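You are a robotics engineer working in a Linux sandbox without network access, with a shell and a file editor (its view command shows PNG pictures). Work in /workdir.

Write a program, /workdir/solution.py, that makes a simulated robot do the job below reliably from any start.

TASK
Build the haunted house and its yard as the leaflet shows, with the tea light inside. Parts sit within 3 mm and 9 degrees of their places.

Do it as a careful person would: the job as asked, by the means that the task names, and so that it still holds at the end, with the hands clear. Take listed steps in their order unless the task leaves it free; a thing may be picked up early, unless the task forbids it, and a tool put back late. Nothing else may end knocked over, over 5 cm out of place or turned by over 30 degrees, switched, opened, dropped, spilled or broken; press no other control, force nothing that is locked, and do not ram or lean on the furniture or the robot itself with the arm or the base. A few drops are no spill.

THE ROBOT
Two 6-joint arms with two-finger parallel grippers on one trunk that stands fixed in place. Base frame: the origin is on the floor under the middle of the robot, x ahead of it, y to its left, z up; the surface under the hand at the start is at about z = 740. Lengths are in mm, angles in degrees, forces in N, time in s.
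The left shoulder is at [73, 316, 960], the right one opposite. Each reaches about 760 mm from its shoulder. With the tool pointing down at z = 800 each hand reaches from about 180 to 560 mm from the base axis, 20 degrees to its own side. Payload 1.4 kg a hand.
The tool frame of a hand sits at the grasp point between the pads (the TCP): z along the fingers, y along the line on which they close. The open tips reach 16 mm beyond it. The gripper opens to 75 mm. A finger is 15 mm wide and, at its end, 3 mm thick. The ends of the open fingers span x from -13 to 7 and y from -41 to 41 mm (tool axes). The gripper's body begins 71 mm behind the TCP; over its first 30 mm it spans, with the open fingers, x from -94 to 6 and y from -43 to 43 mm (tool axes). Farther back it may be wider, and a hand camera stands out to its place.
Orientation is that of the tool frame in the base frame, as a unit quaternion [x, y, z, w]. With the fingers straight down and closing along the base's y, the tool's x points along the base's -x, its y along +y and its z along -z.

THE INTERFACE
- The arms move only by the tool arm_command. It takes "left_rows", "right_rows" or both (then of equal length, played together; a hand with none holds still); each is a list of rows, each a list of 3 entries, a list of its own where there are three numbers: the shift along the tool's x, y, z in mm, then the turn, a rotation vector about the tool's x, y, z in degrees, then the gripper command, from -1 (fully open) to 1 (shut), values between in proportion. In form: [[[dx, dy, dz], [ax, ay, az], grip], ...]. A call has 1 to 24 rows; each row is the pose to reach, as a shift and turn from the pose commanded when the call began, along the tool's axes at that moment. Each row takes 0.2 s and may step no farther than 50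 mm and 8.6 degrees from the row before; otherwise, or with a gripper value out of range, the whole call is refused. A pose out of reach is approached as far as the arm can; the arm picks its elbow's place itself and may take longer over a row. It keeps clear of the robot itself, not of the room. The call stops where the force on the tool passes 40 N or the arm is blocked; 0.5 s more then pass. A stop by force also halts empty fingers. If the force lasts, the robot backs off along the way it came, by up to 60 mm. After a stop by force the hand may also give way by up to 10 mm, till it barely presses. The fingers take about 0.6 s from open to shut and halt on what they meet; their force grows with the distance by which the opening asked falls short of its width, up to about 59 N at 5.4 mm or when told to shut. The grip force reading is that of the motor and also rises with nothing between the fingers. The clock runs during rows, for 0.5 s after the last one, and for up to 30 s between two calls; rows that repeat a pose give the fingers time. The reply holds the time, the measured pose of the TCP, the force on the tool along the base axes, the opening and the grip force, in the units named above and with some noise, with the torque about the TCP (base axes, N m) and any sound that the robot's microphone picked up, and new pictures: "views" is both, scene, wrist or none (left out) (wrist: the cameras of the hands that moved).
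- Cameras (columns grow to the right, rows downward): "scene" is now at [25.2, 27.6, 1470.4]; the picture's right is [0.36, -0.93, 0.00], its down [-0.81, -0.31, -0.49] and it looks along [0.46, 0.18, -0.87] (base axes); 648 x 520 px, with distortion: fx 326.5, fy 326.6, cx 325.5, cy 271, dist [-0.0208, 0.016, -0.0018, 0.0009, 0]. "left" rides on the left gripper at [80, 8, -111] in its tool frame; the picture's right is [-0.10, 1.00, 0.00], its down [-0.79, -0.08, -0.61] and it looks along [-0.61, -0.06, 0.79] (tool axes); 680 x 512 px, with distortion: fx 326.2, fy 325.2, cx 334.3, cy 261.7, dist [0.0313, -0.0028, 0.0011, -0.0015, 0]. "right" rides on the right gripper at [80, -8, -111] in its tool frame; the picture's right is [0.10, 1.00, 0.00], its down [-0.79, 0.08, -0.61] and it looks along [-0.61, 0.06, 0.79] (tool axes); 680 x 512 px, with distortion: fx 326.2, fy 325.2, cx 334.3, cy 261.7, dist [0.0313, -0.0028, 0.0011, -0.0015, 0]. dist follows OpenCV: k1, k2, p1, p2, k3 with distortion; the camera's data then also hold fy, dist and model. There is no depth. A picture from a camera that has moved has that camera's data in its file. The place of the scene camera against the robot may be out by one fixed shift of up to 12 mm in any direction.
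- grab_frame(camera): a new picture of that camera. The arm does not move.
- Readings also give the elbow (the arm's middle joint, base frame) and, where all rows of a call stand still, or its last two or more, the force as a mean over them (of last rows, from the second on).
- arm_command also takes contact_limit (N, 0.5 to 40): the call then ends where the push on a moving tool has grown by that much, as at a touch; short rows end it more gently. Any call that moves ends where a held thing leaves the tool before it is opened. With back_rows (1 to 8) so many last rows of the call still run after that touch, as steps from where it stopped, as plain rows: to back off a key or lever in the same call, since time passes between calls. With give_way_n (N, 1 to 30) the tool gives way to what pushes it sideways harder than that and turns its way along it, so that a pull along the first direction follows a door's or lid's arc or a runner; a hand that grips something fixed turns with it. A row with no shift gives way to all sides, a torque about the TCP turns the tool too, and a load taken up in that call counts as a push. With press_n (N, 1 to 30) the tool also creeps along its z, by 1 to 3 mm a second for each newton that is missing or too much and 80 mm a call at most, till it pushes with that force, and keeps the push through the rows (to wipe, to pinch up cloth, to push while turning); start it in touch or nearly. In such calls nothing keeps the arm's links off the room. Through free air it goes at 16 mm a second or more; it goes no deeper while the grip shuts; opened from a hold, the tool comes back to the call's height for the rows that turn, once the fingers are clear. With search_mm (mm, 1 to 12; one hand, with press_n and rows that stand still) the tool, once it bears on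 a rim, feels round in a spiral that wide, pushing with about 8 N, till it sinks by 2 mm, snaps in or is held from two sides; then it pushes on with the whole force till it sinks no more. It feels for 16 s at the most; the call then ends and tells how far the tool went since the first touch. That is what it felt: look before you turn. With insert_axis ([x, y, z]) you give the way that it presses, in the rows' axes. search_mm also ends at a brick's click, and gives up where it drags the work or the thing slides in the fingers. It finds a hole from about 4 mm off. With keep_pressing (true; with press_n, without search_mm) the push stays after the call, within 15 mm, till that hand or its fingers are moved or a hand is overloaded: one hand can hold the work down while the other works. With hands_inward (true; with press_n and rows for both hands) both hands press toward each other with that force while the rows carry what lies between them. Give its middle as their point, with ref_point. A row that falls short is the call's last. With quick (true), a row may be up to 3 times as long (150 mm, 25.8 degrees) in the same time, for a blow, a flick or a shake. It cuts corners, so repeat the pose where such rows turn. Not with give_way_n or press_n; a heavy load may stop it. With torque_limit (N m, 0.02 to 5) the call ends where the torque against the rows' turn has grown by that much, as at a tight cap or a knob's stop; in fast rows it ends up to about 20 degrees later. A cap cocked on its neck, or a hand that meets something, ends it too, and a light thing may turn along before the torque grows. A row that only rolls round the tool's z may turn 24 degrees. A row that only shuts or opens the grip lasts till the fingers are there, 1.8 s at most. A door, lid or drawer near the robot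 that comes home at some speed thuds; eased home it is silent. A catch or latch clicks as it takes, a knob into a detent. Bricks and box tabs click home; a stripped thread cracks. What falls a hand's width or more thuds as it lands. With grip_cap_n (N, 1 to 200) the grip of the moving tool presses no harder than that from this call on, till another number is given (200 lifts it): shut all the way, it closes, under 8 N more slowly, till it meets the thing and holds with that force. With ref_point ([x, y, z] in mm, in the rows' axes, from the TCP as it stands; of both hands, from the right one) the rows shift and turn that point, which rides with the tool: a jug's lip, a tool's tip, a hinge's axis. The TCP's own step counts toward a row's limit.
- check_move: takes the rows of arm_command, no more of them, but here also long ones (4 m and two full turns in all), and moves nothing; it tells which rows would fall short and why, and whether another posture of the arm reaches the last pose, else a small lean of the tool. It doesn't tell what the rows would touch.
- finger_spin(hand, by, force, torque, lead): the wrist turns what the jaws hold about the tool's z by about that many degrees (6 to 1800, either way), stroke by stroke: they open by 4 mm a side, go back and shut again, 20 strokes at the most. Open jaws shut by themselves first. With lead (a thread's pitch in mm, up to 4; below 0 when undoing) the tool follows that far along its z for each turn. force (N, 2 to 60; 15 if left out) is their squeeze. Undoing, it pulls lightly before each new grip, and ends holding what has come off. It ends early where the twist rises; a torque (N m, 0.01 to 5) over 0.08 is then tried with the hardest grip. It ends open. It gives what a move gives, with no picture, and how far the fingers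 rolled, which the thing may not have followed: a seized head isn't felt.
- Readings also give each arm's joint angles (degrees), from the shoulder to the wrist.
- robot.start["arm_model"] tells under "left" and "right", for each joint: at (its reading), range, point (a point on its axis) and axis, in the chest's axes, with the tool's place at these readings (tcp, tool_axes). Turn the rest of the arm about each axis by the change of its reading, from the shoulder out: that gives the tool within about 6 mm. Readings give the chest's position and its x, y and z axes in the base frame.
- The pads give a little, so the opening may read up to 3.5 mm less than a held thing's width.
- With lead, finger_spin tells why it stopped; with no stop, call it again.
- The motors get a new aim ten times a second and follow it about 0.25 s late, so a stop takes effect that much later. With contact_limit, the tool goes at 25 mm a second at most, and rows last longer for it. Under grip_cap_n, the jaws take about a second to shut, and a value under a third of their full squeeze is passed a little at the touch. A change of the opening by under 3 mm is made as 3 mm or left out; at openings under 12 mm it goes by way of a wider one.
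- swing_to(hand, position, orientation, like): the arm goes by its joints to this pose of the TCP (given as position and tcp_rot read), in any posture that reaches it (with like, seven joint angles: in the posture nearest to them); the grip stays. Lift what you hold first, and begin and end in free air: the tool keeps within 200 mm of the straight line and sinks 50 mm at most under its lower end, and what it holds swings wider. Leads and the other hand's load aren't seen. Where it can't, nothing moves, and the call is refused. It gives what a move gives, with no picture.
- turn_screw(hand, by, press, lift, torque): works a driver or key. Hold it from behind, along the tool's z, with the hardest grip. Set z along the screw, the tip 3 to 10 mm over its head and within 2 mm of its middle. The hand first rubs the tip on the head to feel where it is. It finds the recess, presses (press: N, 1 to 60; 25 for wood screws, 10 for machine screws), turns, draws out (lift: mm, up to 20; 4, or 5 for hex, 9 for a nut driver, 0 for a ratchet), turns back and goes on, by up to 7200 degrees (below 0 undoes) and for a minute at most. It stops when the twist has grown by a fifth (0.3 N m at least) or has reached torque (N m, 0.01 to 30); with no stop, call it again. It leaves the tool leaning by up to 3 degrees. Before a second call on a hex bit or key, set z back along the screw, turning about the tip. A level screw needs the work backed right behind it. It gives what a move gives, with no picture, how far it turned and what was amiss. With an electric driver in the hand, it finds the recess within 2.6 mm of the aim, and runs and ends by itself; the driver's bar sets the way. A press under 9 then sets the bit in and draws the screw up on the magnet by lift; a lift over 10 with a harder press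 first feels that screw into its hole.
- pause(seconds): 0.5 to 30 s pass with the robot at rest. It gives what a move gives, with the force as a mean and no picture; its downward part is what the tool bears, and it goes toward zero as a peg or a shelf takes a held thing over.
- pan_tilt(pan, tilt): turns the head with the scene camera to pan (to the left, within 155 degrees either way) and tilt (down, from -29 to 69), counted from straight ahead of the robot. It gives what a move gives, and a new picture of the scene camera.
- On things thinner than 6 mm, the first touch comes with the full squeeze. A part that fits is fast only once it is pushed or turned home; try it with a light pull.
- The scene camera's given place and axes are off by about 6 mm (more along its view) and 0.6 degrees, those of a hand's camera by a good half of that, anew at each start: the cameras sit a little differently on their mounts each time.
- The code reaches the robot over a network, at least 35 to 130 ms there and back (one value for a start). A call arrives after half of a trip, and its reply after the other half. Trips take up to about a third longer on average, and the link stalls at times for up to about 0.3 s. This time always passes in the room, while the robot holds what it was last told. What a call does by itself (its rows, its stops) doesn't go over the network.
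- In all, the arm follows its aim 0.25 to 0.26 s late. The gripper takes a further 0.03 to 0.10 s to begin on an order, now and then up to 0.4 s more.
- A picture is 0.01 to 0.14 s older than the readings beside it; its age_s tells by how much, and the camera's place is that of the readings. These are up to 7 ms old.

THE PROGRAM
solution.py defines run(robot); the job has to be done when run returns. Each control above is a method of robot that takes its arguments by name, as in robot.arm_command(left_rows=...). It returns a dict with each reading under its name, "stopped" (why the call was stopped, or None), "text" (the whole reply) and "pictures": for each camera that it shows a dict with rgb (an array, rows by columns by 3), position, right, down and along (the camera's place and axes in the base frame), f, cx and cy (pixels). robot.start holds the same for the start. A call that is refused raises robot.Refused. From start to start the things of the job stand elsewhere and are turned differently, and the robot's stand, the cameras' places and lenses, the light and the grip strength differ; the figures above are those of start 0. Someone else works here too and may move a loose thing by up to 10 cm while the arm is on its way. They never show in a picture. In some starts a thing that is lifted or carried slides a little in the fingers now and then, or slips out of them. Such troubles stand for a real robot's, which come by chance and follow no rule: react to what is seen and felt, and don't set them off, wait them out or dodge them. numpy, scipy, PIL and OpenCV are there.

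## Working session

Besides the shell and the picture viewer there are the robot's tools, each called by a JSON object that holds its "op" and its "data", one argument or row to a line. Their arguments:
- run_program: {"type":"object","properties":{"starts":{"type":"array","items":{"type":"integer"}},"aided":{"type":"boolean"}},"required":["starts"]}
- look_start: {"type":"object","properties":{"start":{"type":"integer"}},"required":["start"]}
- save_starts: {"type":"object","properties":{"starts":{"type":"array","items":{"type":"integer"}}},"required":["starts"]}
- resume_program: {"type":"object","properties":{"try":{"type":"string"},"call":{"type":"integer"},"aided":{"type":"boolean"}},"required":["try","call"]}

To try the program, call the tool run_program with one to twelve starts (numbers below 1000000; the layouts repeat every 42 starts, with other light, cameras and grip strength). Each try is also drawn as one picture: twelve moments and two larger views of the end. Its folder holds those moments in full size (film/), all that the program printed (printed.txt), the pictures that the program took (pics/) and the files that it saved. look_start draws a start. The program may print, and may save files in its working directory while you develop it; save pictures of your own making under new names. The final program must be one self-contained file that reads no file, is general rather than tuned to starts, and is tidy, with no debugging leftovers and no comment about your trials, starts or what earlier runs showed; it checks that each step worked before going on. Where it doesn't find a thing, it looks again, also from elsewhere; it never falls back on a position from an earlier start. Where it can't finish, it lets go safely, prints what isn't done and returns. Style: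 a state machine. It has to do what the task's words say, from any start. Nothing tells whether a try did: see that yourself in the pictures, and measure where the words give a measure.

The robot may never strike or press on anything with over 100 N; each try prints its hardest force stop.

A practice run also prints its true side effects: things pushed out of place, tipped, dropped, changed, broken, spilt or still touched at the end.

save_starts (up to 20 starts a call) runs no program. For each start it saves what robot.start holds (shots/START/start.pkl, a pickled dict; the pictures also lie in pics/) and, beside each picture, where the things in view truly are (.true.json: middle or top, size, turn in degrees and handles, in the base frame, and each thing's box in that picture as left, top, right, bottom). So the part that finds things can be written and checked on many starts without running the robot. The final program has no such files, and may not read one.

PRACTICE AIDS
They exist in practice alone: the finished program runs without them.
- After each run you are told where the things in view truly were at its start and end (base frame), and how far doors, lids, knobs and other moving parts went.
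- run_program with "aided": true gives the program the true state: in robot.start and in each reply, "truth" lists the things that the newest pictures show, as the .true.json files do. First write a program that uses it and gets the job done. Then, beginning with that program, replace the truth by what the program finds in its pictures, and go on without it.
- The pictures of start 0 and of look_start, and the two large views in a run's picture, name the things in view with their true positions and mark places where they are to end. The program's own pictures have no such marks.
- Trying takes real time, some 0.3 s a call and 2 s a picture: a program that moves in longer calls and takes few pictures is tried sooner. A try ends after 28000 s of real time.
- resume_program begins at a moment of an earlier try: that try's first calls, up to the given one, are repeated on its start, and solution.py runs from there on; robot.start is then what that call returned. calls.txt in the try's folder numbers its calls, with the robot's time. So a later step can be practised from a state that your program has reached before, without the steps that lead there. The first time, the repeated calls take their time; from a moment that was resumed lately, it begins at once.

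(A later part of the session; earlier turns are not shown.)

```bash
cd /workdir/dev; cat src/30_belief.py src/35_room.py
```

```text
# --------------------------------------------------------------------------
# What is known: one Kalman filter over the arms' errors and the things' poses
# --------------------------------------------------------------------------

ARM_ERRORS = {  # block: spread before anything is seen
    "stand": [2.5, 2.5, 1.5, 0.2, 0.2, 0.3],
    "zero": [0.7, 1.0, 1.0, 2.0, 2.0, 3.0],
    "gain": [0.15, 0.3, 0.2, 0.25, 0.25, 0.15],
    "sag": [0.1, 0.15, 0.4, 0.5],
    "wobble": [0.04, 0.04, 0.05, 0.15, 0.1, 0.12],
    "mount": [2.3, 2.0, 4.5, 0.3, 0.3, 0.3],
}
MIDDLE_POSTURE = np.array([0, 40, 70, 60, 90, 0.0])
BACKLASH = 0.125


@dataclass
class Thing:
    kind: str
    parent: str  # a thing, a hand or None for the room
    nominal: np.ndarray


@dataclass
class ArmState:
    reading: np.ndarray = None
    joints: np.ndarray = None
    opening: float = FULL_OPENING
    force: np.ndarray = None
    play: float = 0.0  # how far the first joint's link trails its motor


class Belief:
    def __init__(self):
        self.blocks, self.x, self.P = {}, np.zeros(0), np.zeros((0, 0))
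        self.things, self.keep_out = {}, []
        self.arms = {hand: ArmState() for hand in SIDE}
        for hand in SIDE:
            for block, spread in ARM_ERRORS.items():
                self.restart((hand, block), spread)
        self.restart(("scene", "mount"), [7, 7, 10, 0.6, 0.6, 0.6])

    def restart(self, key, spread):
        if key not in self.blocks:
            self.blocks[key] = np.arange(len(spread)) + len(self.x)
            self.x, self.P = np.pad(self.x, (0, len(spread))), np.pad(self.P, (0, len(spread)))
        at = self.blocks[key]
        self.x[at] = self.P[at] = self.P[:, at] = 0
        self.P[at, at] = np.square(spread)

    def loosen(self, name, spread, frame=np.eye(4)):
        """Allow for a small move of a thing, along and about the axes of a frame within it."""
        at = self.blocks[name]
        moves = untwist(frame @ twist(0.01 * np.diag(spread)) @ inv(frame)) * 100
        self.P[np.ix_(at, at)] += moves.T @ moves

    def spread(self, name):
        at = self.blocks[name]
        return np.sqrt(self.P[at, at])

    def put(self, name, parent, pose, spread):
        """Believe a thing to be at a pose in its parent's frame."""
        self.things[name] = Thing(kind_of(name), parent, pose)
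        self.restart(name, spread)

    def attach(self, name, parent, spread):
        self.put(name, parent, inv(self.pose(parent)) @ self.pose(name), spread)

    def children(self, parent):
        return [name for name, thing in self.things.items() if thing.parent == parent]

    def read(self, reply):
        for hand, arm in self.arms.items():
            if hand + "_position" not in reply:
                continue
            reading = shift(*reply[hand + "_position"])
            reading[:3, :3] = Rotation.from_quat(reply[hand + "_tcp_rot"]).as_matrix()
            joints = np.delete(np.array(reply[hand + "_joint angles"], float), 2)
            if arm.joints is not None:
                self._follow(hand, joints - arm.joints)
            arm.reading, arm.joints = reading, joints
            arm.opening = reply[hand + "_grip_width"]
            arm.force = np.array(reply[hand + "_contact_force"], float)

    def _follow(self, hand, moved):
        """A moving arm takes up its backlash and forgets its last small errors."""
        arm = self.arms[hand]
        arm.play = float(np.clip(arm.play - moved[0], -BACKLASH, BACKLASH))
        kept = np.exp(-np.maximum(abs(moved) - 0.1, 0) / 3 - max(norm(moved) - 0.2, 0) / 25)
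        at = self.blocks[hand, "wobble"]
        self.x[at] *= kept
        self.P[at] *= kept[:, None]
        self.P[:, at] *= kept
        self.P[at, at] += (1 - kept**2) * np.square(ARM_ERRORS["wobble"])

    def joint_errors(self, hand, q, x, play):
        part = {block: x[..., self.blocks[hand, block]] for block in ARM_ERRORS}
        errors = part["zero"] + part["wobble"] + part["gain"] * np.radians(q - MIDDLE_POSTURE)
        errors[..., 0] += play
        errors[..., 1:5] += part["sag"] * hand_weight_torques(hand, q)
        return errors

    def stand(self, hand, x):
        shoulder = shift(*SHOULDER * (1, SIDE[hand], 1))
        return shoulder @ twist(x[..., self.blocks[hand, "stand"]]) @ inv(shoulder)

    def correction(self, hand, q, x=None, play=0.0):
        """The pose that turns a tool reading at this posture into the tool's true pose."""
        x = self.x if x is None else x
        return self.stand(hand, x) @ forward(hand, q + self.joint_errors(hand, q, x, play)) @ inv(forward(hand, q))

    def tools(self, hand, postures):
        """Where the tool truly is when the joints read so."""
        return self.stand(hand, self.x) @ forward(hand, postures + self.joint_errors(hand, postures, self.x, 0.0))

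    def postures(self, hand, tools):
        """About what the joints read when the tool is truly at these poses."""
        return backward(hand, inv(self.stand(hand, self.x)) @ tools) - self.x[self.blocks[hand, "zero"]]

    def posture(self, hand, tool):
        """Just what they read at one pose."""
        q = self.postures(hand, tool)
        return q + self.x[self.blocks[hand, "zero"]] - self.joint_errors(hand, q, self.x, self.arms[hand].play)

    def pose(self, name, x=None):
        """True pose of a thing or a tool in the room; rows of states give an array of poses."""
        x = self.x if x is None else x
        if name is None:
            return np.eye(4)
        if name in SIDE:
            arm = self.arms[name]
            return self.correction(name, arm.joints, x, arm.play) @ arm.reading
        return self.pose(self.things[name].parent, x) @ self.local(name, x)

    def local(self, name, x=None):
        return self.things[name].nominal @ twist((self.x if x is None else x)[..., self.blocks[name]])

    def mount(self, hand, x=None):
        return camera_mount(hand) @ twist((self.x if x is None else x)[..., self.blocks[hand, "mount"]])

    def camera(self, picture, x=None):
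        x = self.x if x is None else x
        if picture.camera in SIDE:
            return self.pose(picture.camera, x) @ self.mount(picture.camera, x)
        return picture.given @ twist(x[..., self.blocks["scene", "mount"]])

    def predict(self, relation):
        """A pose that depends on the state: its value, Jacobian and covariance."""
        poses = relation(np.vstack([self.x, self.x + 1e-3 * np.eye(len(self.x))]))
        H = untwist(inv(poses[0]) @ poses[1:]).T / 1e-3
        return poses[0], H, H @ self.P @ H.T + np.diag([1e-3] * 3 + [1e-4] * 3)

    def learn(self, relation, H, prior, found, posterior):
        """Take over the pose and covariance that a measurement gave for a relation."""
        gain = self.P @ H.T @ inv(prior)
        for _ in range(3):
            self.x = self.x + gain @ untwist(inv(relation(self.x)) @ found)
        self.P = self.P - gain @ (prior - posterior) @ gain.T
        self.P = (self.P + self.P.T) / 2
# --------------------------------------------------------------------------
# The room at one moment: what is in the way of a hand or of a camera
# --------------------------------------------------------------------------

FAR = 30.0  # clearances are not told apart beyond this
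ROBOT_BOXES = np.array([[(-90, -450, 790), (170, 450, 866)], [(-70, -30, 860), (10, 50, 1600)]], float)
HOME = np.array([-8, -5, 100, 62, 90, -8.0])
PARKED = np.array([-45, -10, 100, 70, 90, 0.0])


def box_distance(points, box):
    beyond = np.maximum(box[0] - points, points - box[1])
    return norm(np.maximum(beyond, 0)) + np.minimum(beyond.max(-1), 0)


class Room:
    def __init__(self, belief):
        self.belief = belief
        self.poses = {name: belief.pose(name) for name in belief.things}
        self.tools = {hand: belief.pose(hand) for hand in SIDE}
        self.postures = {hand: arm.joints for hand, arm in belief.arms.items()}
        self.openings = {hand: arm.opening for hand, arm in belief.arms.items()}
        self.loads = {hand: belief.children(hand) for hand in SIDE}
        self.keep_out = list(belief.keep_out)

    def suppose(self, hand, tool, opening=None):
        """Imagine a hand, with its load, at another pose."""
        for name in self.loads[hand]:
            self.poses[name] = tool @ inv(self.tools[hand]) @ self.poses[name]
        self.tools[hand], self.postures[hand] = tool, np.nan_to_num(self.belief.postures(hand, tool))
        self.openings[hand] = self.openings[hand] if opening is None else opening
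        return self

    def with_poses(self, poses):
        room = copy.copy(self)
        room.poses = self.poses | poses
        return room

    def lying_on(self, board):
        """The loose things that lie on a board."""
        size = SHAPES[kind_of(board)][0].box[1, :2]
        return [name for name in LOOSE if self.belief.things[name].parent is None
                and (abs((inv(self.poses[board]) @ self.poses[name])[:2, 3]) < size).all()]

    def moved(self, board, pose):
        """The room after a board has moved, with what is on it."""
        move = pose @ inv(self.poses[board])
        return self.with_poses({name: move @ self.poses[name]
                                for name in [board, *self.belief.children(board), *self.lying_on(board)]})

    def emptied(self):
        """The room with nothing in the hands."""
        room = copy.copy(self)
        room.loads = {hand: [] for hand in SIDE}
        return room

    def solids(self, skip=()):
        return [(name, prism, pose @ prism.frame) for name, pose in self.poses.items() if name not in skip
                for prism in SHAPES[kind_of(name)]]

    def distances(self, points, skip=()):
        """Distance of each point (n, 3) to the things and to the table."""
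        least = np.minimum(points[:, 2] - TABLE_Z, FAR)
        for _, prism, frame in self.solids(skip):
            corners = apply(frame, block(*prism.box.T))
            low, high = corners.min(0) - FAR, corners.max(0) + FAR
            near = np.flatnonzero(points[:, 2] < high[2])
            near = near[((points[near] > low) & (points[near] < high)).all(1)]
            least[near] = np.minimum(least[near], prism.distance(apply(inv(frame), points[near])))
        return least

    def skin(self, hand, opening):
        """Points on a hand and its load, in the tool's frame."""
        return np.concatenate([hand_skin(hand, round(opening))] + [
            apply(inv(self.tools[hand]) @ self.poses[name], SKINS[kind_of(name)]) for name in self.loads[hand]])

    def balls(self, hand, tools):
        return arm_balls(links(hand, np.nan_to_num(self.belief.postures(hand, tools))))

    def clearance(self, hand, tools, opening=None, skip=(), alone=False, rough=False):
        """Least room round an arm, its hand and its load, for each of an array of tool poses."""
        opening = self.openings[hand] if opening is None else opening
        skin = self.skin(hand, opening)
        skip = [*skip, *self.loads[hand], *(self.loads[OTHER[hand]] if alone else ())]
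        points = apply(tools, skin[::3] if rough else skin)
        least = self.distances(points.reshape(-1, 3), skip).reshape(points.shape[:2]).min(1)
        few = points[:, ::1 if rough else 3]
        balls = self.balls(hand, tools)
        boxes = [(np.eye(4), box) for box in ROBOT_BOXES] + self.keep_out
        for frame, box in boxes:
            least = np.minimum(least, box_distance(apply(inv(frame), few), box).min(1))
        for frame, box in boxes + [(frame, prism.box) for _, prism, frame in self.solids(skip)]:
            least = np.minimum(least, (box_distance(apply(inv(frame), balls[:, 2:]), box) - ARM_RADII[2:]).min(1))
        own = norm(few[:, :, None] - balls[:, None, :10]) - ARM_RADII[:10] + 10
        least = np.minimum(least, own.min((1, 2)))
        return least if alone else np.minimum(least, self._from_other_arm(hand, few, balls))

    def from_other_arm(self, hand, tools):
        return self._from_other_arm(hand, apply(tools, self.skin(hand, self.openings[hand])[::3]), self.balls(hand, tools))

    def _from_other_arm(self, hand, points, balls):
        other = OTHER[hand]
        theirs = arm_balls(links(other, self.postures[other]))
        apart = norm(balls[:, :, None] - theirs) - ARM_RADII[:, None] - ARM_RADII
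        least = np.minimum(apart.min((1, 2)), (norm(points[:, :, None] - theirs) - ARM_RADII).min((1, 2)))
        for hull, frame in hand_solids(other, self.openings[other]):
            back = inv(self.tools[other] @ frame)
            least = np.minimum(least, hull.distance(apply(back, points)).min(1))
            least = np.minimum(least, (hull.distance(apply(back, balls)) - ARM_RADII).min(1))
        return least - 10

    def hidden(self, points, eye, camera, skip=(), snug=()):
        """Which points an eye does not see. Things in `snug` may touch the points."""
        hidden = np.zeros(len(points), bool)
        for name, prism, frame in self.solids(skip):
            back = inv(frame)
            hidden |= prism.hides(apply(back, points), apply(back, [eye])[0], -0.35 if name in snug else 1.0)
        for box in ROBOT_BOXES[:1]:
            hidden |= np.less(*ray_in_box(points, eye, box))
        for hand in SIDE:
            for hull, frame in hand_solids(hand, self.openings[hand])[:-2 if hand == camera else None]:
                back = inv(self.tools[hand] @ frame)
                hidden |= hull.hides(apply(back, points), apply(back, [eye])[0], 1.0 if hand == camera else 2.5)
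            balls = arm_balls(links(hand, self.postures[hand])) - eye
            ways = points - eye
            along = np.clip(ways @ balls.T / (ways**2).sum(1)[:, None], 0, 1)
            hidden |= (norm(along[..., None] * ways[:, None] - balls) < ARM_RADII).any(1)
        return hidden

    def edges_seen(self, name, view, camera, lens):
        """The edges of a thing that a camera at the pose `view` shows."""
        pose = self.poses[name]
        edges = facing_edges(SHAPES[kind_of(name)], (inv(pose) @ view)[:3, 3])
        points = apply(inv(view) @ pose, edges.points)
        edges = edges[lens.shows(lens.project(points)) & (points[:, 2] > 30)]
        snug = [self.belief.things[name].parent, *BOARDS]
        return edges[~self.hidden(apply(pose, edges.points), view[:3, 3], camera, [name], snug)]

    def route(self, hand, goal, rng, margin=14.0):
        """Postures that lead to the goal with room to spare, or None."""
        ends = np.array([self.postures[hand], goal])
        tools = self.belief.tools(hand, ends)
        at_ends = self.clearance(hand, tools)

        def free(a, b):
            count = int(way_length(hand, a, b) / 14) + 2
            way = self.belief.tools(hand, a + np.linspace(0, 1, count)[:, None] * (b - a))
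            need = np.minimum(margin, np.min([at_ends[i] - 2 + 0.15 * gap(tools[i], way)[0] for i in (0, 1)], 0))
            return all((self.clearance(hand, way[k::3]) >= need[k::3]).all() for k in range(min(3, count)))

        nodes = [*ends, HOME]
        for q, tool in zip(ends, tools):
            nodes += [q - (0, lift, 0, 0, 0, 0) for lift in (7, 18, 35)]
            nodes += [self.belief.postures(hand, T) for T in (shift(z=40) @ tool, shift(z=100) @ tool, tool @ shift(z=-50))]
        known = {}
        for _ in range(4):
            nodes = nodes[:2] + [q for q in nodes[2:] if slack(q) > 0.5]
            way = lazy_search(np.array(nodes), free, known)
            if way is not None:
                return [nodes[i] for i in way[1:]]
            more = ends[rng.integers(0, 2, 40)] + rng.normal(0, 18, (40, 6)) - (0, 15, 0, 0, 0, 0)
            more = more[slack(more) > 2]
            nodes += list(more[self.clearance(hand, self.belief.tools(hand, more)) > margin][:8])
        return None


def way_length(hand, a, b):
    """About how far the hand's farthest point goes between two postures."""
    distances, angles = gap(*(lambda way: (way[:-1], way[1:]))(forward(hand, a + np.linspace(0, 1, 5)[:, None] * (b - a))))
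    return distances.sum() + 1.5 * angles.sum()


def lazy_search(nodes, free, known, most=40):
    """Shortest way from node 0 to node 1; only the links that it would use are checked."""
    lengths = norm((nodes[:, None] - nodes) * (1, 1, 1, 0.6, 0.6, 0.4)) + 5
    for _ in range(most):
        for (i, j), is_free in known.items():
            lengths[i, j] = lengths[j, i] = lengths[i, j] if is_free else np.inf
        costs, before = dijkstra(lengths, indices=0, return_predecessors=True)
        if np.isinf(costs[1]):
            return None
        way = [1]
        while way[0] != 0:
            way.insert(0, before[way[0]])
        for link in (tuple(sorted(pair)) for pair in zip(way, way[1:])):
            if link not in known:
                known[link] = free(nodes[link[0]], nodes[link[1]])
            if not known[link]:
                break
        else:
            return way
    return None
```

```bash
cd /workdir/dev; cat src/45_eyes.py src/50_moving.py
```

```text
class Eyes:
    def __init__(self, robot, belief, rng):
        self.robot, self.belief, self.rng = robot, belief, rng
        self.lenses = {camera: Lens(data) for camera, data in robot.start["pictures"].items()}

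    def take(self, camera):
        return Picture(camera, self.robot.grab_frame(camera=camera)["pictures"][camera])

    def match(self, picture, edges, relation, least_share, floor=None):
        """Fit edges to a picture; None if they are not in view."""
        T, H, prior = self.belief.predict(relation)
        if len(edges) < 12 or edges.in_picture(picture, T)[2].sum() < 8:
            return None
        fit = fine_fit(picture, edges, T, prior, coarse_fit(picture, edges, T, prior, self.rng))
        fit.found, fit.lesson = fit.share > least_share and fit.surprise < 60, (relation, H, prior)
        if floor is not None:
            gained = inv(fit.covariance) - inv(prior)
            fit.covariance = inv(inv(prior) + gained @ inv(np.eye(6) + np.diag(np.square(floor)) @ gained))
        return fit

    def accept(self, fit):
        if fit:
            self.belief.learn(*fit.lesson, fit.pose, fit.covariance)
        return fit

    def fingers(self, picture):
        hand = picture.camera
        return self.accept(self.match(picture, finger_edges(self.belief.arms[hand].opening),
                                      lambda x: inv(self.belief.mount(hand, x)), 0.5))

    def thing(self, picture, name, without=None, least_share=0.5):
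        """Fit a thing, with the pieces that stand in it, where it is believed to be."""
        belief, room = self.belief, Room(self.belief)
        view = belief.camera(picture)
        names = [name] + [child for child in belief.children(name) if child != without]
        edges = Edges.join([room.edges_seen(part, view, picture.camera, picture).moved(
            inv(room.poses[name]) @ room.poses[part]) for part in names])
        fit = self.match(picture, edges, lambda x: inv(belief.camera(picture, x)) @ belief.pose(name, x),
                         least_share, [0.4] * 3 + [0.15] * 3 if len(names) > 1 else None)
        if fit and name in LOOSE:
            fit.found = all(gap(view @ fit.pose, room.poses[other])[0] > 30 for other in LOOSE if other != name)
        return fit

    def find(self, picture, name, moves=None, frame=np.eye(4), without=None):
        """Learn where a thing is. If it fits poorly, it is also sought as far round as it may have moved."""
        fit = self.thing(picture, name, without)
        if fit is not None and moves is not None and (fit.share < 0.75 or fit.surprise > 25):
            before = self.belief.P.copy()
            self.belief.loosen(name, moves, frame)
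            wider = self.thing(picture, name, without)
            sure = wider and (name in BOARDS or wider.share > 0.68 and wider.amount > 25)
            if sure and wider.share > fit.share + (0.1 if fit.surprise < 25 else -0.03):
                return self.accept(wider)
            self.belief.P = before
        return self.accept(fit)

    def likely_poses(self, picture, name, area, level, yaws, count, apart):
        """The upright poses within an area that fit a picture best, judged coarsely."""
        belief = self.belief
        view, middle = belief.camera(picture), np.mean(area, 0)
        parts = [(name, np.eye(4))] + [(child, belief.local(child)) for child in belief.children(name)]
        blur = 8 if kind_of(name) in ("base", "rack") else 4
        step = 0.65 * blur * norm(view[:3, 3] - (*middle, level)) / picture.focal[0]
        spots = np.array([shift(x, y, level) for x in np.arange(area[0][0], area[1][0], step)
                          for y in np.arange(area[0][1], area[1][1], step)])
        poses, scores = [], []
        for yaw in yaws:
            eye = inv(flat(*middle, level, yaw)) @ view
            edges = Edges.join([facing_edges(SHAPES[kind_of(part)], (inv(local) @ eye)[:3, 3]).moved(local)
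                                for part, local in parts])
            poses.append(spots @ turn(2, yaw))
            scores.append(edge_scores(picture, edges, inv(view) @ poses[-1], blur, 20 * blur))
        poses, scores, best = np.concatenate(poses), np.concatenate(scores), []
        for _ in range(count):
            best.append(poses[scores.argmax()])
            scores[norm(poses[:, :2, 3] - best[-1][:2, 3]) < apart] = -9
        return best

    def choose(self, picture, name, poses, spread, least_share=0.5):
        """Put a thing at the one of several poses where it fits the picture best; gives that fit."""
        belief, rated = self.belief, []
        before = belief.things[name].parent, belief.local(name), spread
        for pose in poses:
            belief.put(name, None, pose, spread)
            fit = self.thing(picture, name, least_share=least_share)
            if fit:
                rated.append((fit.share * min(fit.amount, 30), fit, pose))
        if not rated:
            belief.put(name, *before)
            return None
        _, fit, pose = max(rated, key=lambda entry: entry[0])
        belief.put(name, None, pose, np.multiply(spread, (10, 10, 1, 1, 1, 5)))
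        fit.lesson = (fit.lesson[0], *belief.predict(fit.lesson[0])[1:])
        return self.accept(fit)

    def viewpoints(self, hand, target, distances, count=5000, elevations=(12, 90)):
        """Reachable tool poses from which the hand's camera has a point in its clear field."""
        rng, mount = self.rng, camera_mount(hand)
        rise = np.degrees(np.arcsin(rng.uniform(*np.sin(np.radians(elevations)), count)))
        views = (shift(*target) @ turn(2, rng.uniform(0, 360, count)) @ turn(0, 90 + rise)
                 @ twist(np.outer(-rng.uniform(*distances, count), np.eye(6)[2]))
                 @ turn(2, rng.uniform(0, 360, count)) @ turn(0, -rng.uniform(8, 20, count)))
        tools = views @ inv(mount)
        postures = self.belief.postures(hand, tools)
        good = slack(postures) > 7
        return tools[good], views[good], postures[good]

    def best_views(self, hand, target, names, distances, elevations=(12, 90), facing=None, alone=False):
        """Free tool poses that show the named things, the most telling first."""
        room = Room(self.belief)
        tools, views, postures = self.viewpoints(hand, target, distances, elevations=elevations)
        effort = norm((postures - room.postures[hand]) * (1, 1, 1, 0.5, 0.5, 0.3)) / 100
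        aslant = 0 if facing is None else 1 - abs(unit(views[:, :3, 3] - target) @ facing)
        order = np.argsort(0.5 * effort + 2 * aslant + self.rng.uniform(0, 1, len(tools)))
        free = []
        for batch in np.array_split(order[:600], 12):
            if len(free) < 24 and len(batch):
                free += list(batch[room.clearance(hand, tools[batch], alone=alone, rough=True) > 20])
        rated = []
        for i in free[:24]:
            room.suppose(hand, tools[i])
            gain = sum(self.gain(room, name, views[i], hand) for name in names)
            rated.append((gain - effort[i], i))
        return [tools[i] for _, i in sorted(rated, reverse=True)]

    def gain(self, room, name, view, camera):
        """How much a picture would tell about where a thing is."""
        lens, T = self.lenses[camera], inv(view) @ room.poses[name]
        edges = room.edges_seen(name, view, camera, lens)
        if len(edges) < 12:
            return -5.0
        _, normals, weights = edges.in_picture(lens, T)
        J = np.einsum("ni,nia->na", normals, pixel_jacobian(lens, edges, T))
        J *= np.maximum(self.belief.spread(name), [0.3] * 3 + [0.1] * 3)
        return np.linalg.slogdet(np.eye(6) + (J.T * weights) @ J / (0.35 + weights.sum() / 300))[1] / 2
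# --------------------------------------------------------------------------
# Moving the arms
# --------------------------------------------------------------------------

STICTION = np.array([0.09, 0.42, 0.22, 0.2, 0.1, 0.3])  # how far each joint trails its command while it moves
STIFFNESS = np.array([80, 80, 80, 12, 10, 10]) * 1000 * math.pi / 180  # N mm per degree


class Trouble(Exception):
    """A step did not go as it should."""


class NoRoute(Trouble):
    """An arm cannot get there; it has touched nothing."""


def between(A, B, step=49.0, turn_step=8.4):
    """Poses on the straight way from A to B, without A."""
    d = untwist(inv(A) @ B)
    count = max(1, math.ceil(norm(d[:3]) / step), math.ceil(norm(d[3:]) / turn_step))
    return ramp(A, B, count)


def lead(move):
    """What the joints' commands must be ahead by, against their friction, for a move of the joints."""
    return STICTION * np.clip(move / 0.08, -1, 1)


def ramp(A, B, count):
    return list(A @ twist(np.arange(1, count + 1)[:, None] / count * untwist(inv(A) @ B)))


class Arms:
    def __init__(self, robot, belief, rng):
        self.robot, self.belief, self.rng = robot, belief, rng
        belief.read(robot.start)
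        self.aims = {hand: arm.reading for hand, arm in belief.arms.items()}
        self.grips = {hand: -1.0 for hand in SIDE}

    def play(self, hand, aims, **options):
        """Lead a hand through poses given as the arm reads them."""
        aims = [pose for A, B in zip([self.aims[hand], *aims], aims) for pose in between(A, B)]
        for first in range(0, len(aims), 24):
            some = aims[first:first + 24]
            steps = untwist(inv(self.aims[hand]) @ np.array(some))
            rows = [[step[:3].tolist(), step[3:].tolist(), self.grips[hand]] for step in steps]
            reply = self.robot.arm_command(**{hand + "_rows": rows}, **options)
            self.belief.read(reply)
            short = next((reply[key] for key in reply if "reach" in key), None)
            self.aims[hand] = self.belief.arms[hand].reading if short or reply["stopped"] else some[-1]
            if short:
                raise NoRoute(f"the {hand} arm fell short: {short}")
            if reply["stopped"]:
                raise Trouble(f"the {hand} arm stopped: {reply['stopped']}")

    def set_opening(self, hand, opening):
        """The jaws go to this opening with the hand's next move."""
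        self.grips[hand] = 1 - 2 * opening / FULL_OPENING

    def jaws(self, hand, opening, **options):
        self.set_opening(hand, opening)
        self.play(hand, [self.aims[hand]] * 2, **options)

    def posture_for(self, hand, goal):
        """The posture for a true tool pose, or for one a little short of it."""
        for short in (0, 2, 4):
            posture = self.belief.posture(hand, drawn_in(hand, goal, short))
            if slack(posture) > -1:
                return posture
        raise NoRoute(f"a pose is out of the {hand} arm's reach")

    def travel(self, hand, posture, insist=False, step=45.0):
        """Go to a posture round all obstacles; if it insists, also by a narrow way."""
        room = Room(self.belief)
        room.openings[hand] = max(room.openings[hand], (1 - self.grips[hand]) * FULL_OPENING / 2)
        route = room.route(hand, posture, self.rng) or insist and room.route(hand, posture, self.rng, 4.0)
        if not route:
            raise NoRoute(f"no free way for the {hand} arm")
        aims, last = [], posture_of(hand, self.aims[hand])
        for q in route:
            fine = forward(hand, last + np.linspace(0, 1, 41)[:, None] * (q - last))
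            distances, angles = gap(fine[:-1], fine[1:])
            along = np.r_[0, np.cumsum(np.maximum(distances / step, angles / 7.5))]
            parts = np.interp(np.linspace(0, along[-1], math.ceil(along[-1]) + 2)[1:], along, np.linspace(0, 1, 41))
            aims += list(forward(hand, last + parts[:, None] * (q - last)))
            aims.append(aims[-1])
            last = q
        self.play(hand, aims)

    def park(self, hand, posture=PARKED):
        if abs(self.belief.arms[hand].joints - posture).max() > 3:
            self.travel(hand, posture, posture is PARKED)

    def park_both(self):
        """One arm may be in the other's way, so each gets a second turn."""
        for hand in SIDE:
            with suppress(NoRoute):
                self.park(hand)
        for hand in SIDE:
            self.park(hand)

    def go(self, hand, goal, then=()):
        """Travel to a true tool pose. The other arm makes way for it, and for the poses that follow."""
        posture, other = self.posture_for(hand, goal), OTHER[hand]
        for aside in (self.belief.arms[other].joints, HOME, PARKED):
            room = Room(self.belief).suppose(other, self.belief.tools(other, aside))
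            if aside is PARKED or room.from_other_arm(hand, np.array([goal, *then])).min() > 22:
                try:
                    self.park(other, aside)
                    return self.travel(hand, posture, aside is PARKED)
                except NoRoute:
                    if aside is PARKED:
                        raise

    def slide(self, hand, *goals, step=15.0):
        """Go straight to each of some true tool poses."""
        aims, last = [], posture_of(hand, self.belief.arms[hand].reading)
        for goal in goals:
            wanted = self.posture_for(hand, goal)
            start, end = forward(hand, np.array([last, wanted]) + lead(wanted - last))
            aims += [start] + between(start, end, step, 3.0)
            last = wanted
        self.play(hand, aims)

    def settle(self, hand, goal, tolerance, frame=np.eye(4), tries=4):
        """Correct the tool's pose until a frame that rides on it is where it should be."""
        for _ in range(tries):
            if (abs(untwist(inv(goal @ frame) @ self.belief.pose(hand) @ frame)[:3]) < tolerance).all():
                return
            self.slide(hand, goal)

    def bearing(self, hand, goal, force, point, way=(0, 0, 0)):
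        """The command under which the tool, at a true pose and about to move a short way, exerts a force at a point."""
        wanted = self.posture_for(hand, goal)
        moved = apply(forward(hand, wanted + np.vstack([np.zeros(6), 0.01 * np.eye(6)])), apply(inv(goal), [point]))[:, 0]
        torques = (moved[1:] - moved[0]) @ force / math.radians(0.01)
        return forward(hand, wanted + lead(self.posture_for(hand, shift(*way) @ goal) - wanted) + torques / STIFFNESS)

    def relax(self, hand):
        """Stop pushing, and stay where the arm is."""
        self.play(hand, ramp(self.aims[hand], self.belief.arms[hand].reading, 2))
```

```bash
cd /workdir/dev; cat src/65_finding.py harness.py
```

```text
# --------------------------------------------------------------------------
# Finding the things
# --------------------------------------------------------------------------

TABLE = np.array([(200, -560), (700, 600)])
NOWHERE = shift(z=-500)
IN_SLOT = [0.5, 0.2, 0.2, 0.5, 0.2, 0.2]
LOOSE_IN_PLACE = np.array([1.5, 1.5, 2.5, 3, 2.5, 2])
BOARD_MOVES, LOOSE_MOVES = [8, 8, 0, 0, 0, 4], [6, 6, 2, 3, 3, 7]


@dataclass
class Search:
    """How a thing is sought in a picture from afar."""
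    side: tuple  # the range of y where it is sought first
    yaws: range
    candidates: int
    spread: list
    alike: tuple = (np.eye(4),)  # poses in which it looks much the same


RACK_YAWS, ROOF_ALIKE = range(-114, -65, 6), (np.eye(4), flat(9, 0, 0, 180))
SEARCHES = {
    "base": Search((-200, 300), range(0, 360, 8), 2, [8, 8, 0.1, 0.05, 0.05, 4], tuple(turn(2, [0, 90, 180, 270]))),
    "left rack": Search((100, 560), RACK_YAWS, 3, [8, 8, 0.1, 0.05, 0.05, 4]),
    "right rack": Search((-480, 0), RACK_YAWS, 3, [8, 8, 0.1, 0.05, 0.05, 4]),
    "left roof board": Search((-480, 100), range(0, 180, 12), 4, [5, 5, 3, 4, 4, 7], ROOF_ALIKE),
    "right roof board": Search((-480, 100), range(0, 180, 12), 4, [5, 5, 3, 4, 4, 7], ROOF_ALIKE),
    "tea light": Search((-520, 100), range(1), 6, [4, 4, 5, 6, 6, 0]),
}


class Missing(Trouble):
    """A thing is not where it was."""

    def __init__(self, name):
        super().__init__(f"the {name} is not where it was")
        self.name = name


def tilt_of(pose):
    return math.degrees(math.acos(min(1.0, pose[2, 2])))


class Finder:
    def __init__(self, robot, belief, arms, eyes):
        self.robot, self.belief, self.arms, self.eyes = robot, belief, arms, eyes
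        for name in SEARCHES:
            belief.put(name, None, NOWHERE, [0] * 6)
        for name, spot in STOCK.items():
            belief.put(name, spot.board, spot.place, IN_SLOT)
        belief.keep_out = [(np.eye(4), np.array([(200, -900, 0), (1200, 900, 885.0)]))]
        self.behind, self.front = None, None

    def search(self, picture, name, widely):
        """Seek a thing in one picture: near where it last was, or else on its side of the table."""
        search, last = SEARCHES[name], self.belief.pose(name)
        area, yaws = np.c_[TABLE[:, 0], search.side], search.yaws
        if widely:
            area, yaws = TABLE, range(0, 360, yaws.step) if len(yaws) > 1 else yaws
        elif last[2, 3] > 0:
            area = last[:2, 3] + [[-130], [130]]
            yaws = heading(last) + np.arange(-42, 43, 6) if name in RACKS else yaws
        poses = self.eyes.likely_poses(picture, name, area, TOP - 4 * (name == "tea light"), yaws, search.candidates, 40)
        others = np.array([self.belief.pose(other)[:3, 3] for other in LOOSE if other != name])
        poses = [pose @ alike for pose in poses for alike in search.alike
                 if name in BOARDS or norm(others - pose[:3, 3]).min() > 45]
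        return self.eyes.choose(picture, name, poses, search.spread)

    def overviews(self):
        """Pictures of the whole table: from the head with the arms out of its way, then from elsewhere."""
        self.arms.park_both()
        yield self.eyes.take("scene")
        for pan in (0, -25, 25):
            yield Picture("scene", self.robot.pan_tilt(pan=pan, tilt=58)["pictures"]["scene"])
        for hand in SIDE:
            self.arms.park(hand, np.array([15, 0, 75, 90, 90, 0.0]))
            yield self.eyes.take(hand)
            self.arms.park(hand)

    def survey(self, names):
        """Find things from afar; gives those that were not found."""
        for attempt, picture in enumerate(self.overviews()):
            for name in (name for name in BOARDS if name not in names):
                self.eyes.find(picture, name, BOARD_MOVES)
            names = [name for name in names if not self.search(picture, name, attempt > 0)]
            if not names:
                break
        if not set(names) & set(BOARDS):
            self.fence_in()
        return names

    def fence_in(self):
        """Keep the arms high wherever other things may stand: behind the boards and beside the kit."""
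        corners = {name: footprint(name, self.belief.pose(name)) for name in SEARCHES if self.belief.pose(name)[2, 3] > 0}
        if self.behind is None:
            x = np.mean([self.belief.pose(rack)[0, 3] for rack in RACKS])
            self.front = min(corners[rack][:, 0].min() for rack in RACKS)
            foot = max(x + 185, corners["base"][:, 0].max() + 35)
            self.behind = [(self.belief.pose("left rack"), np.array([(-200, 170, -50), (170, 500, 115.0)])),
                           (shift(foot, 0, TABLE_Z) @ turn(1, 25), np.array([(0, -1200, 0), (600, 1200, 330.0)]))]
        across = np.concatenate(list(corners.values()))[:, 1]
        self.belief.keep_out = self.behind + [(np.eye(4), np.array([(200, low, 0), (1200, high, 860.0)])) for low, high in (
            (across.max() + 120, 1200), (-1200, across.min() - 120))]

    def view(self, hand, views):
        """Take a picture from the first of some tool poses that the hand can get to."""
        for tool in views[:5]:
            try:
                self.arms.go(hand, tool)
                return self.eyes.take(hand)
            except NoRoute:
                continue
        return None

    def boards_in(self, picture, without=None):
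        return {name: self.eyes.find(picture, name, BOARD_MOVES, without=without) for name in BOARDS}

    def calibrate(self, hand, wanted=4):
        """Learn an arm's errors from pictures of its fingers and of the base in unlike postures."""
        used, good = [self.belief.arms[hand].joints], 0
        for _ in range(wanted + 3):
            tools, _, postures = self.eyes.viewpoints(hand, self.belief.pose("base")[:3, 3], (250, 340), elevations=(42, 90))
            unlike = np.min([norm((postures - q) * (0.5, 1, 1, 1, 1, 0.5)) for q in used], 0)
            tools = tools[np.argsort(abs(unlike - 60) + norm(postures - used[-1]) / 8)[:100]]
            picture = self.view(hand, tools[Room(self.belief).clearance(hand, tools, alone=True, rough=True) > 27])
            if picture is None:
                continue
            used.append(self.belief.arms[hand].joints)
            if good < 2:
                self.eyes.fingers(picture)
            good += bool(self.boards_in(picture)["base"])
            if good == wanted:
                return
        raise Missing("base")

    def close_views(self, name, count, distances=(170, 250), elevations=(45, 90)):
        """Pictures of a thing from nearby, by the nearer hand first."""
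        middle = apply(self.belief.pose(name), SKINS[kind_of(name)]).mean(0)
        for hand in sorted(SIDE, key=lambda hand: -SIDE[hand] * middle[1]):
            for _ in range(count):
                picture = self.view(hand, self.eyes.best_views(hand, middle, [name], distances, elevations, alone=True))
                if picture is not None:
                    yield picture

    def examine(self, name):
        """A close look at a loose thing, which may lie either way round, and aslant on a board's edge."""
        search, last = SEARCHES[name], self.belief.pose(name)
        level = [flat(*last[:2, 3], TOP + 0.5, heading(last)) @ alike for alike in search.alike]
        aslant = [pose @ shift(z=10) @ turn(2, way) @ turn(0, 20) @ turn(2, -way) @ shift(z=-10)
                  for pose in level for way in range(0, 360, 60)]
        lower = [shift(z=-BOARD) @ pose for pose in level]
        for picture in self.close_views(name, 2):
            self.boards_in(picture)
            spread = np.multiply(search.spread, (1, 1, 1.5, 1.2, 1.2, 1))
            fit = self.eyes.choose(picture, name, level, spread, 0.75) or self.eyes.choose(picture, name, level + lower + aslant, spread, 0.6)
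            if fit:
                pose = self.belief.pose(name)
                support = min((TABLE_Z, TOP), key=lambda z: abs(z - pose[2, 3]))
                if tilt_of(pose) < 6 and abs(pose[2, 3] - support) < 5:
                    self.belief.put(name, None, flat(*pose[:2, 3], support, heading(pose)), np.multiply(spread, 0.3))
                    self.eyes.find(picture, name)
                return
        raise Missing(name)

    def offset(self, picture, name):
        """How far a piece is seen from the place it was put in, as distance and angle; None if the picture cannot tell."""
        belief = self.belief
        if not self.eyes.find(picture, belief.things[name].parent, BOARD_MOVES, without=name):
            return None
        before = belief.x.copy(), belief.P.copy()
        belief.loosen(name, LOOSE_IN_PLACE * (1, 1, 1, 1, 1, name != "tea light"))
        fit = self.eyes.find(picture, name)
        middle = shift(*SKINS[kind_of(name)].mean(0))
        offset = gap(belief.things[name].nominal @ middle, belief.local(name) @ middle)
        belief.x, belief.P = before
        return offset if fit else None if fit is None or fit.share > 0.35 else (math.inf, math.inf)

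    def sits(self, picture, name):
        """Whether a piece is seen in the place it was put in; None if the picture cannot tell."""
        offset = self.offset(picture, name)
        return offset and bool(offset[0] < 2.9 and offset[1] < 6)

    def confirm(self, name, cameras=()):
        """Whether a piece sits where it was put, by pictures from where the hands are and, if need be, from elsewhere."""
        against = 0
        for picture in itertools.chain(map(self.eyes.take, cameras), self.close_views(name, 2, (170, 300), (20, 70))):
            sits = self.sits(picture, name)
            if sits:
                self.eyes.find(picture, name)
                return True
            against += sits is not None
            if against > 2:
                break
        return False

    def displaced(self, names):
        """Those of the pieces on the base that are seen to be out of their places."""
        verdicts = {name: set() for name in names}
        for picture in self.close_views("base", 1, (230, 320), (30, 60)):
            for name in (name for name in names if True not in verdicts[name]):
                verdicts[name].add(self.sits(picture, name))
        return [name for name in names if verdicts[name] - {None} == {False} and not self.confirm(name)]
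"""development only: counts calls, logs fits and steps, saves checkpoints"""
import os; os.environ['OMP_NUM_THREADS']='1'; os.environ['OPENBLAS_NUM_THREADS']='1'
from load import *
import traceback, functools, resource
cv2.setNumThreads(1)
LOG=[None]; NOW=[0.0,0]
def log(*a):
    if LOG[0] is None: LOG[0]=open('log.txt','a',buffering=1)
    print(f'{NOW[0]:6.1f} #{NOW[1]}',*a,file=LOG[0])
core.print=lambda *a:(log('PRINT',*a),print(f'{NOW[0]:.0f}',*a))
def r1(v): return '['+' '.join(f'{x:.1f}' for x in v)+']'
class Counted:
    def __init__(s,robot,n=0): s._r=robot; s.n=n; s.start=robot.start; s.Refused=robot.Refused; s.last=robot.start; s.log=[]; s.seen={}; s.note(robot.start)
    def note(s,r):
        for x in r.get('truth') or []:
            key=(x['name'],*x['centre'],x.get('yaw'),x.get('tilt'))
            if key not in s.seen and NOW[0]>=0: s.seen[key]=1; log('      TRUTH',x['name'],x['centre'],'yaw',x.get('yaw'),'tilt',x.get('tilt'))
    def __getattr__(s,k):
        f=getattr(s._r,k)
        def g(*a,**kw):
            r=f(*a,**kw); s.n+=1; s.last=r; NOW[:]=r.get('t',NOW[0]),s.n; s.note(r)
            s.log.append((s.n,k,kw,{a:b for a,b in r.items() if a not in('pictures','text')}))
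            for key in r:
                if 'sound' in key and r[key]: log('      SOUND',r[key])
            return r
        return g
def save(obj,name):
    class P(pickle.Pickler):
        def persistent_id(s,o): return 'robot' if isinstance(o,Counted) else None
    P(open(name,'wb')).dump(obj)
def restore(name,robot):
    class U(pickle.Unpickler):
        def persistent_load(s,p): return robot
    return U(open(name,'rb')).load()
def wrap(cls,name):
    def deco(g):
        f=getattr(cls,name); setattr(cls,name,lambda self,*a,**k:g(f,self,*a,**k))
    return deco
@wrap(Eyes,'take')
def _(f,self,camera):
    p=f(self,camera); p.n=self.robot.n; p.state=(self.belief.x.copy(),); return p
@wrap(Eyes,'thing')
def _(f,self,picture,name,*a,**k):
    self.label=name
    try: return f(self,picture,name,*a,**k)
    finally: self.label='fingers'
@wrap(Eyes,'match')
def _(f,self,picture,edges,relation,*a,**k):
    T0=relation(self.belief.x); fit=f(self,picture,edges,relation,*a,**k); label=getattr(self,'label','fingers')
    if fit is not None:
        fit.info=(picture,edges,label,untwist(inv(T0)@fit.pose))
        log(f'        ({picture.camera[0]} {label}: sh {fit.share:.2f} am {fit.amount:.0f} su {fit.surprise:.0f} d {r1(fit.info[3])})')
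    return fit
@wrap(Eyes,'accept')
def _(f,self,fit):
    if fit is not None:
        picture,edges,label,d=fit.info; n=getattr(picture,'n',NOW[1])
        log(f'      {picture.camera[0]} {label}: {"ok" if fit else "NO"} sh {fit.share:.2f} am {fit.amount:.0f} su {fit.surprise:.0f} d {r1(d)}')
        picture.marks=getattr(picture,'marks',[])+[(picture.project(apply(fit.pose,edges.points)).astype(np.float32),bool(fit),label)]
        pickle.dump((picture.camera,picture.marks),open(f'fit_{n:04d}.pkl','wb'))
    return f(self,fit)
@wrap(Arms,'play')
def _(f,self,hand,aims,**k):
    try: return f(self,hand,aims,**k)
    finally:
        a=self.belief.arms[hand]; F=JOB[0].fitting; who=sys._getframe(2).f_code.co_name+'<'+sys._getframe(3).f_code.co_name
        extra=''
        if STATE[0] is State.FIT and F.side==hand and F.hand.holds():
            extra='state '+r1(F.state())
            if F.manner: extra+=' edge '+r1(F.leading(F.state()))
        log(f'    {hand[0]} {who} rows {len(aims)} lag {r1(self.aims[hand][:3,3]-a.reading[:3,3])} w {a.opening:.1f} F {r1(a.force)} {extra}')
@wrap(Fitting,'glance')
def _(f,self):
    s=f(self); who=sys._getframe(2).f_code.co_name
    log(f'  GLANCE {who} {self.name} aim {r1(self.aim)} read {r1(self.leading(self.state()))} seen {r1(self.leading(s))} state {r1(s)}'); return s
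@wrap(Fitting,'insert')
def _(f,self):
    t=NOW[0]; r=f(self); log(f'  INSERT {self.name} {self.side} {self.spot.joint} manner {self.manner} {"OK" if r else "FAIL"} {NOW[0]-t:.0f}s'); return r
@wrap(Hand,'draw_out')
def _(f,self,*a):
    r=f(self,*a); log(f'    drawn {self.name} {r} shortfall {self.shortfall:.1f}'); return r
@wrap(Finder,'offset')
def _(f,self,picture,name):
    o=f(self,picture,name); log('    offset',name,None if o is None else r1(o)); return o
JOB=[None]; STATE=[None]
def drive(robot,prepare=None,limit=1e9,resume=None):
    R=Counted(robot); state=State.SURVEY
    if resume: J,state,R.n=restore(resume,R); J.belief.read(robot.start)
    else: J=Job(R)
    JOB[0]=J
    if prepare: state=prepare(J) or state
    try:
        while state is not State.END:
            if state in (State.PLAN,State.ARRANGE,State.CARRY,State.INSPECT): save((J,state,R.n),f'ck_{R.n:04d}.pkl')
            if NOW[0]>limit and state in (State.PLAN,State.RECOVER,State.ARRANGE): state=State.FINISH
            STATE[0]=state; log(state.name,J.current(),f'cpu {time.process_time():.0f}'); new=J.step(state)
            if state in (State.PLAN,State.ARRANGE) and new is State.PICK:
                h=J.hop; log('  hop',h.start.name,h.start.hand,f'grasp {h.index} cost {h.cost:.1f}','to place' if h.end.spot is LEAFLET[h.start.name] else f'to stop {h.end.spot.board} {r1(h.end.spot.place[:2,3])}')
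            if state in (State.SURVEY,State.CALIBRATE,State.ARRANGE):
                for n in SEARCHES: T=J.belief.pose(n); log('  at',n,r1(T[:3,3]),f'yaw {heading(T):.1f} tilt {tilt_of(T):.1f}')
            state=new
        J.report()
    except Exception:
        log(traceback.format_exc()); print(traceback.format_exc()[-600:])
    pickle.dump(R.log,open('calls.pkl','wb'))
    log('end rss',resource.getrusage(resource.RUSAGE_SELF).ru_maxrss//1024,'cpu',time.process_time())
```

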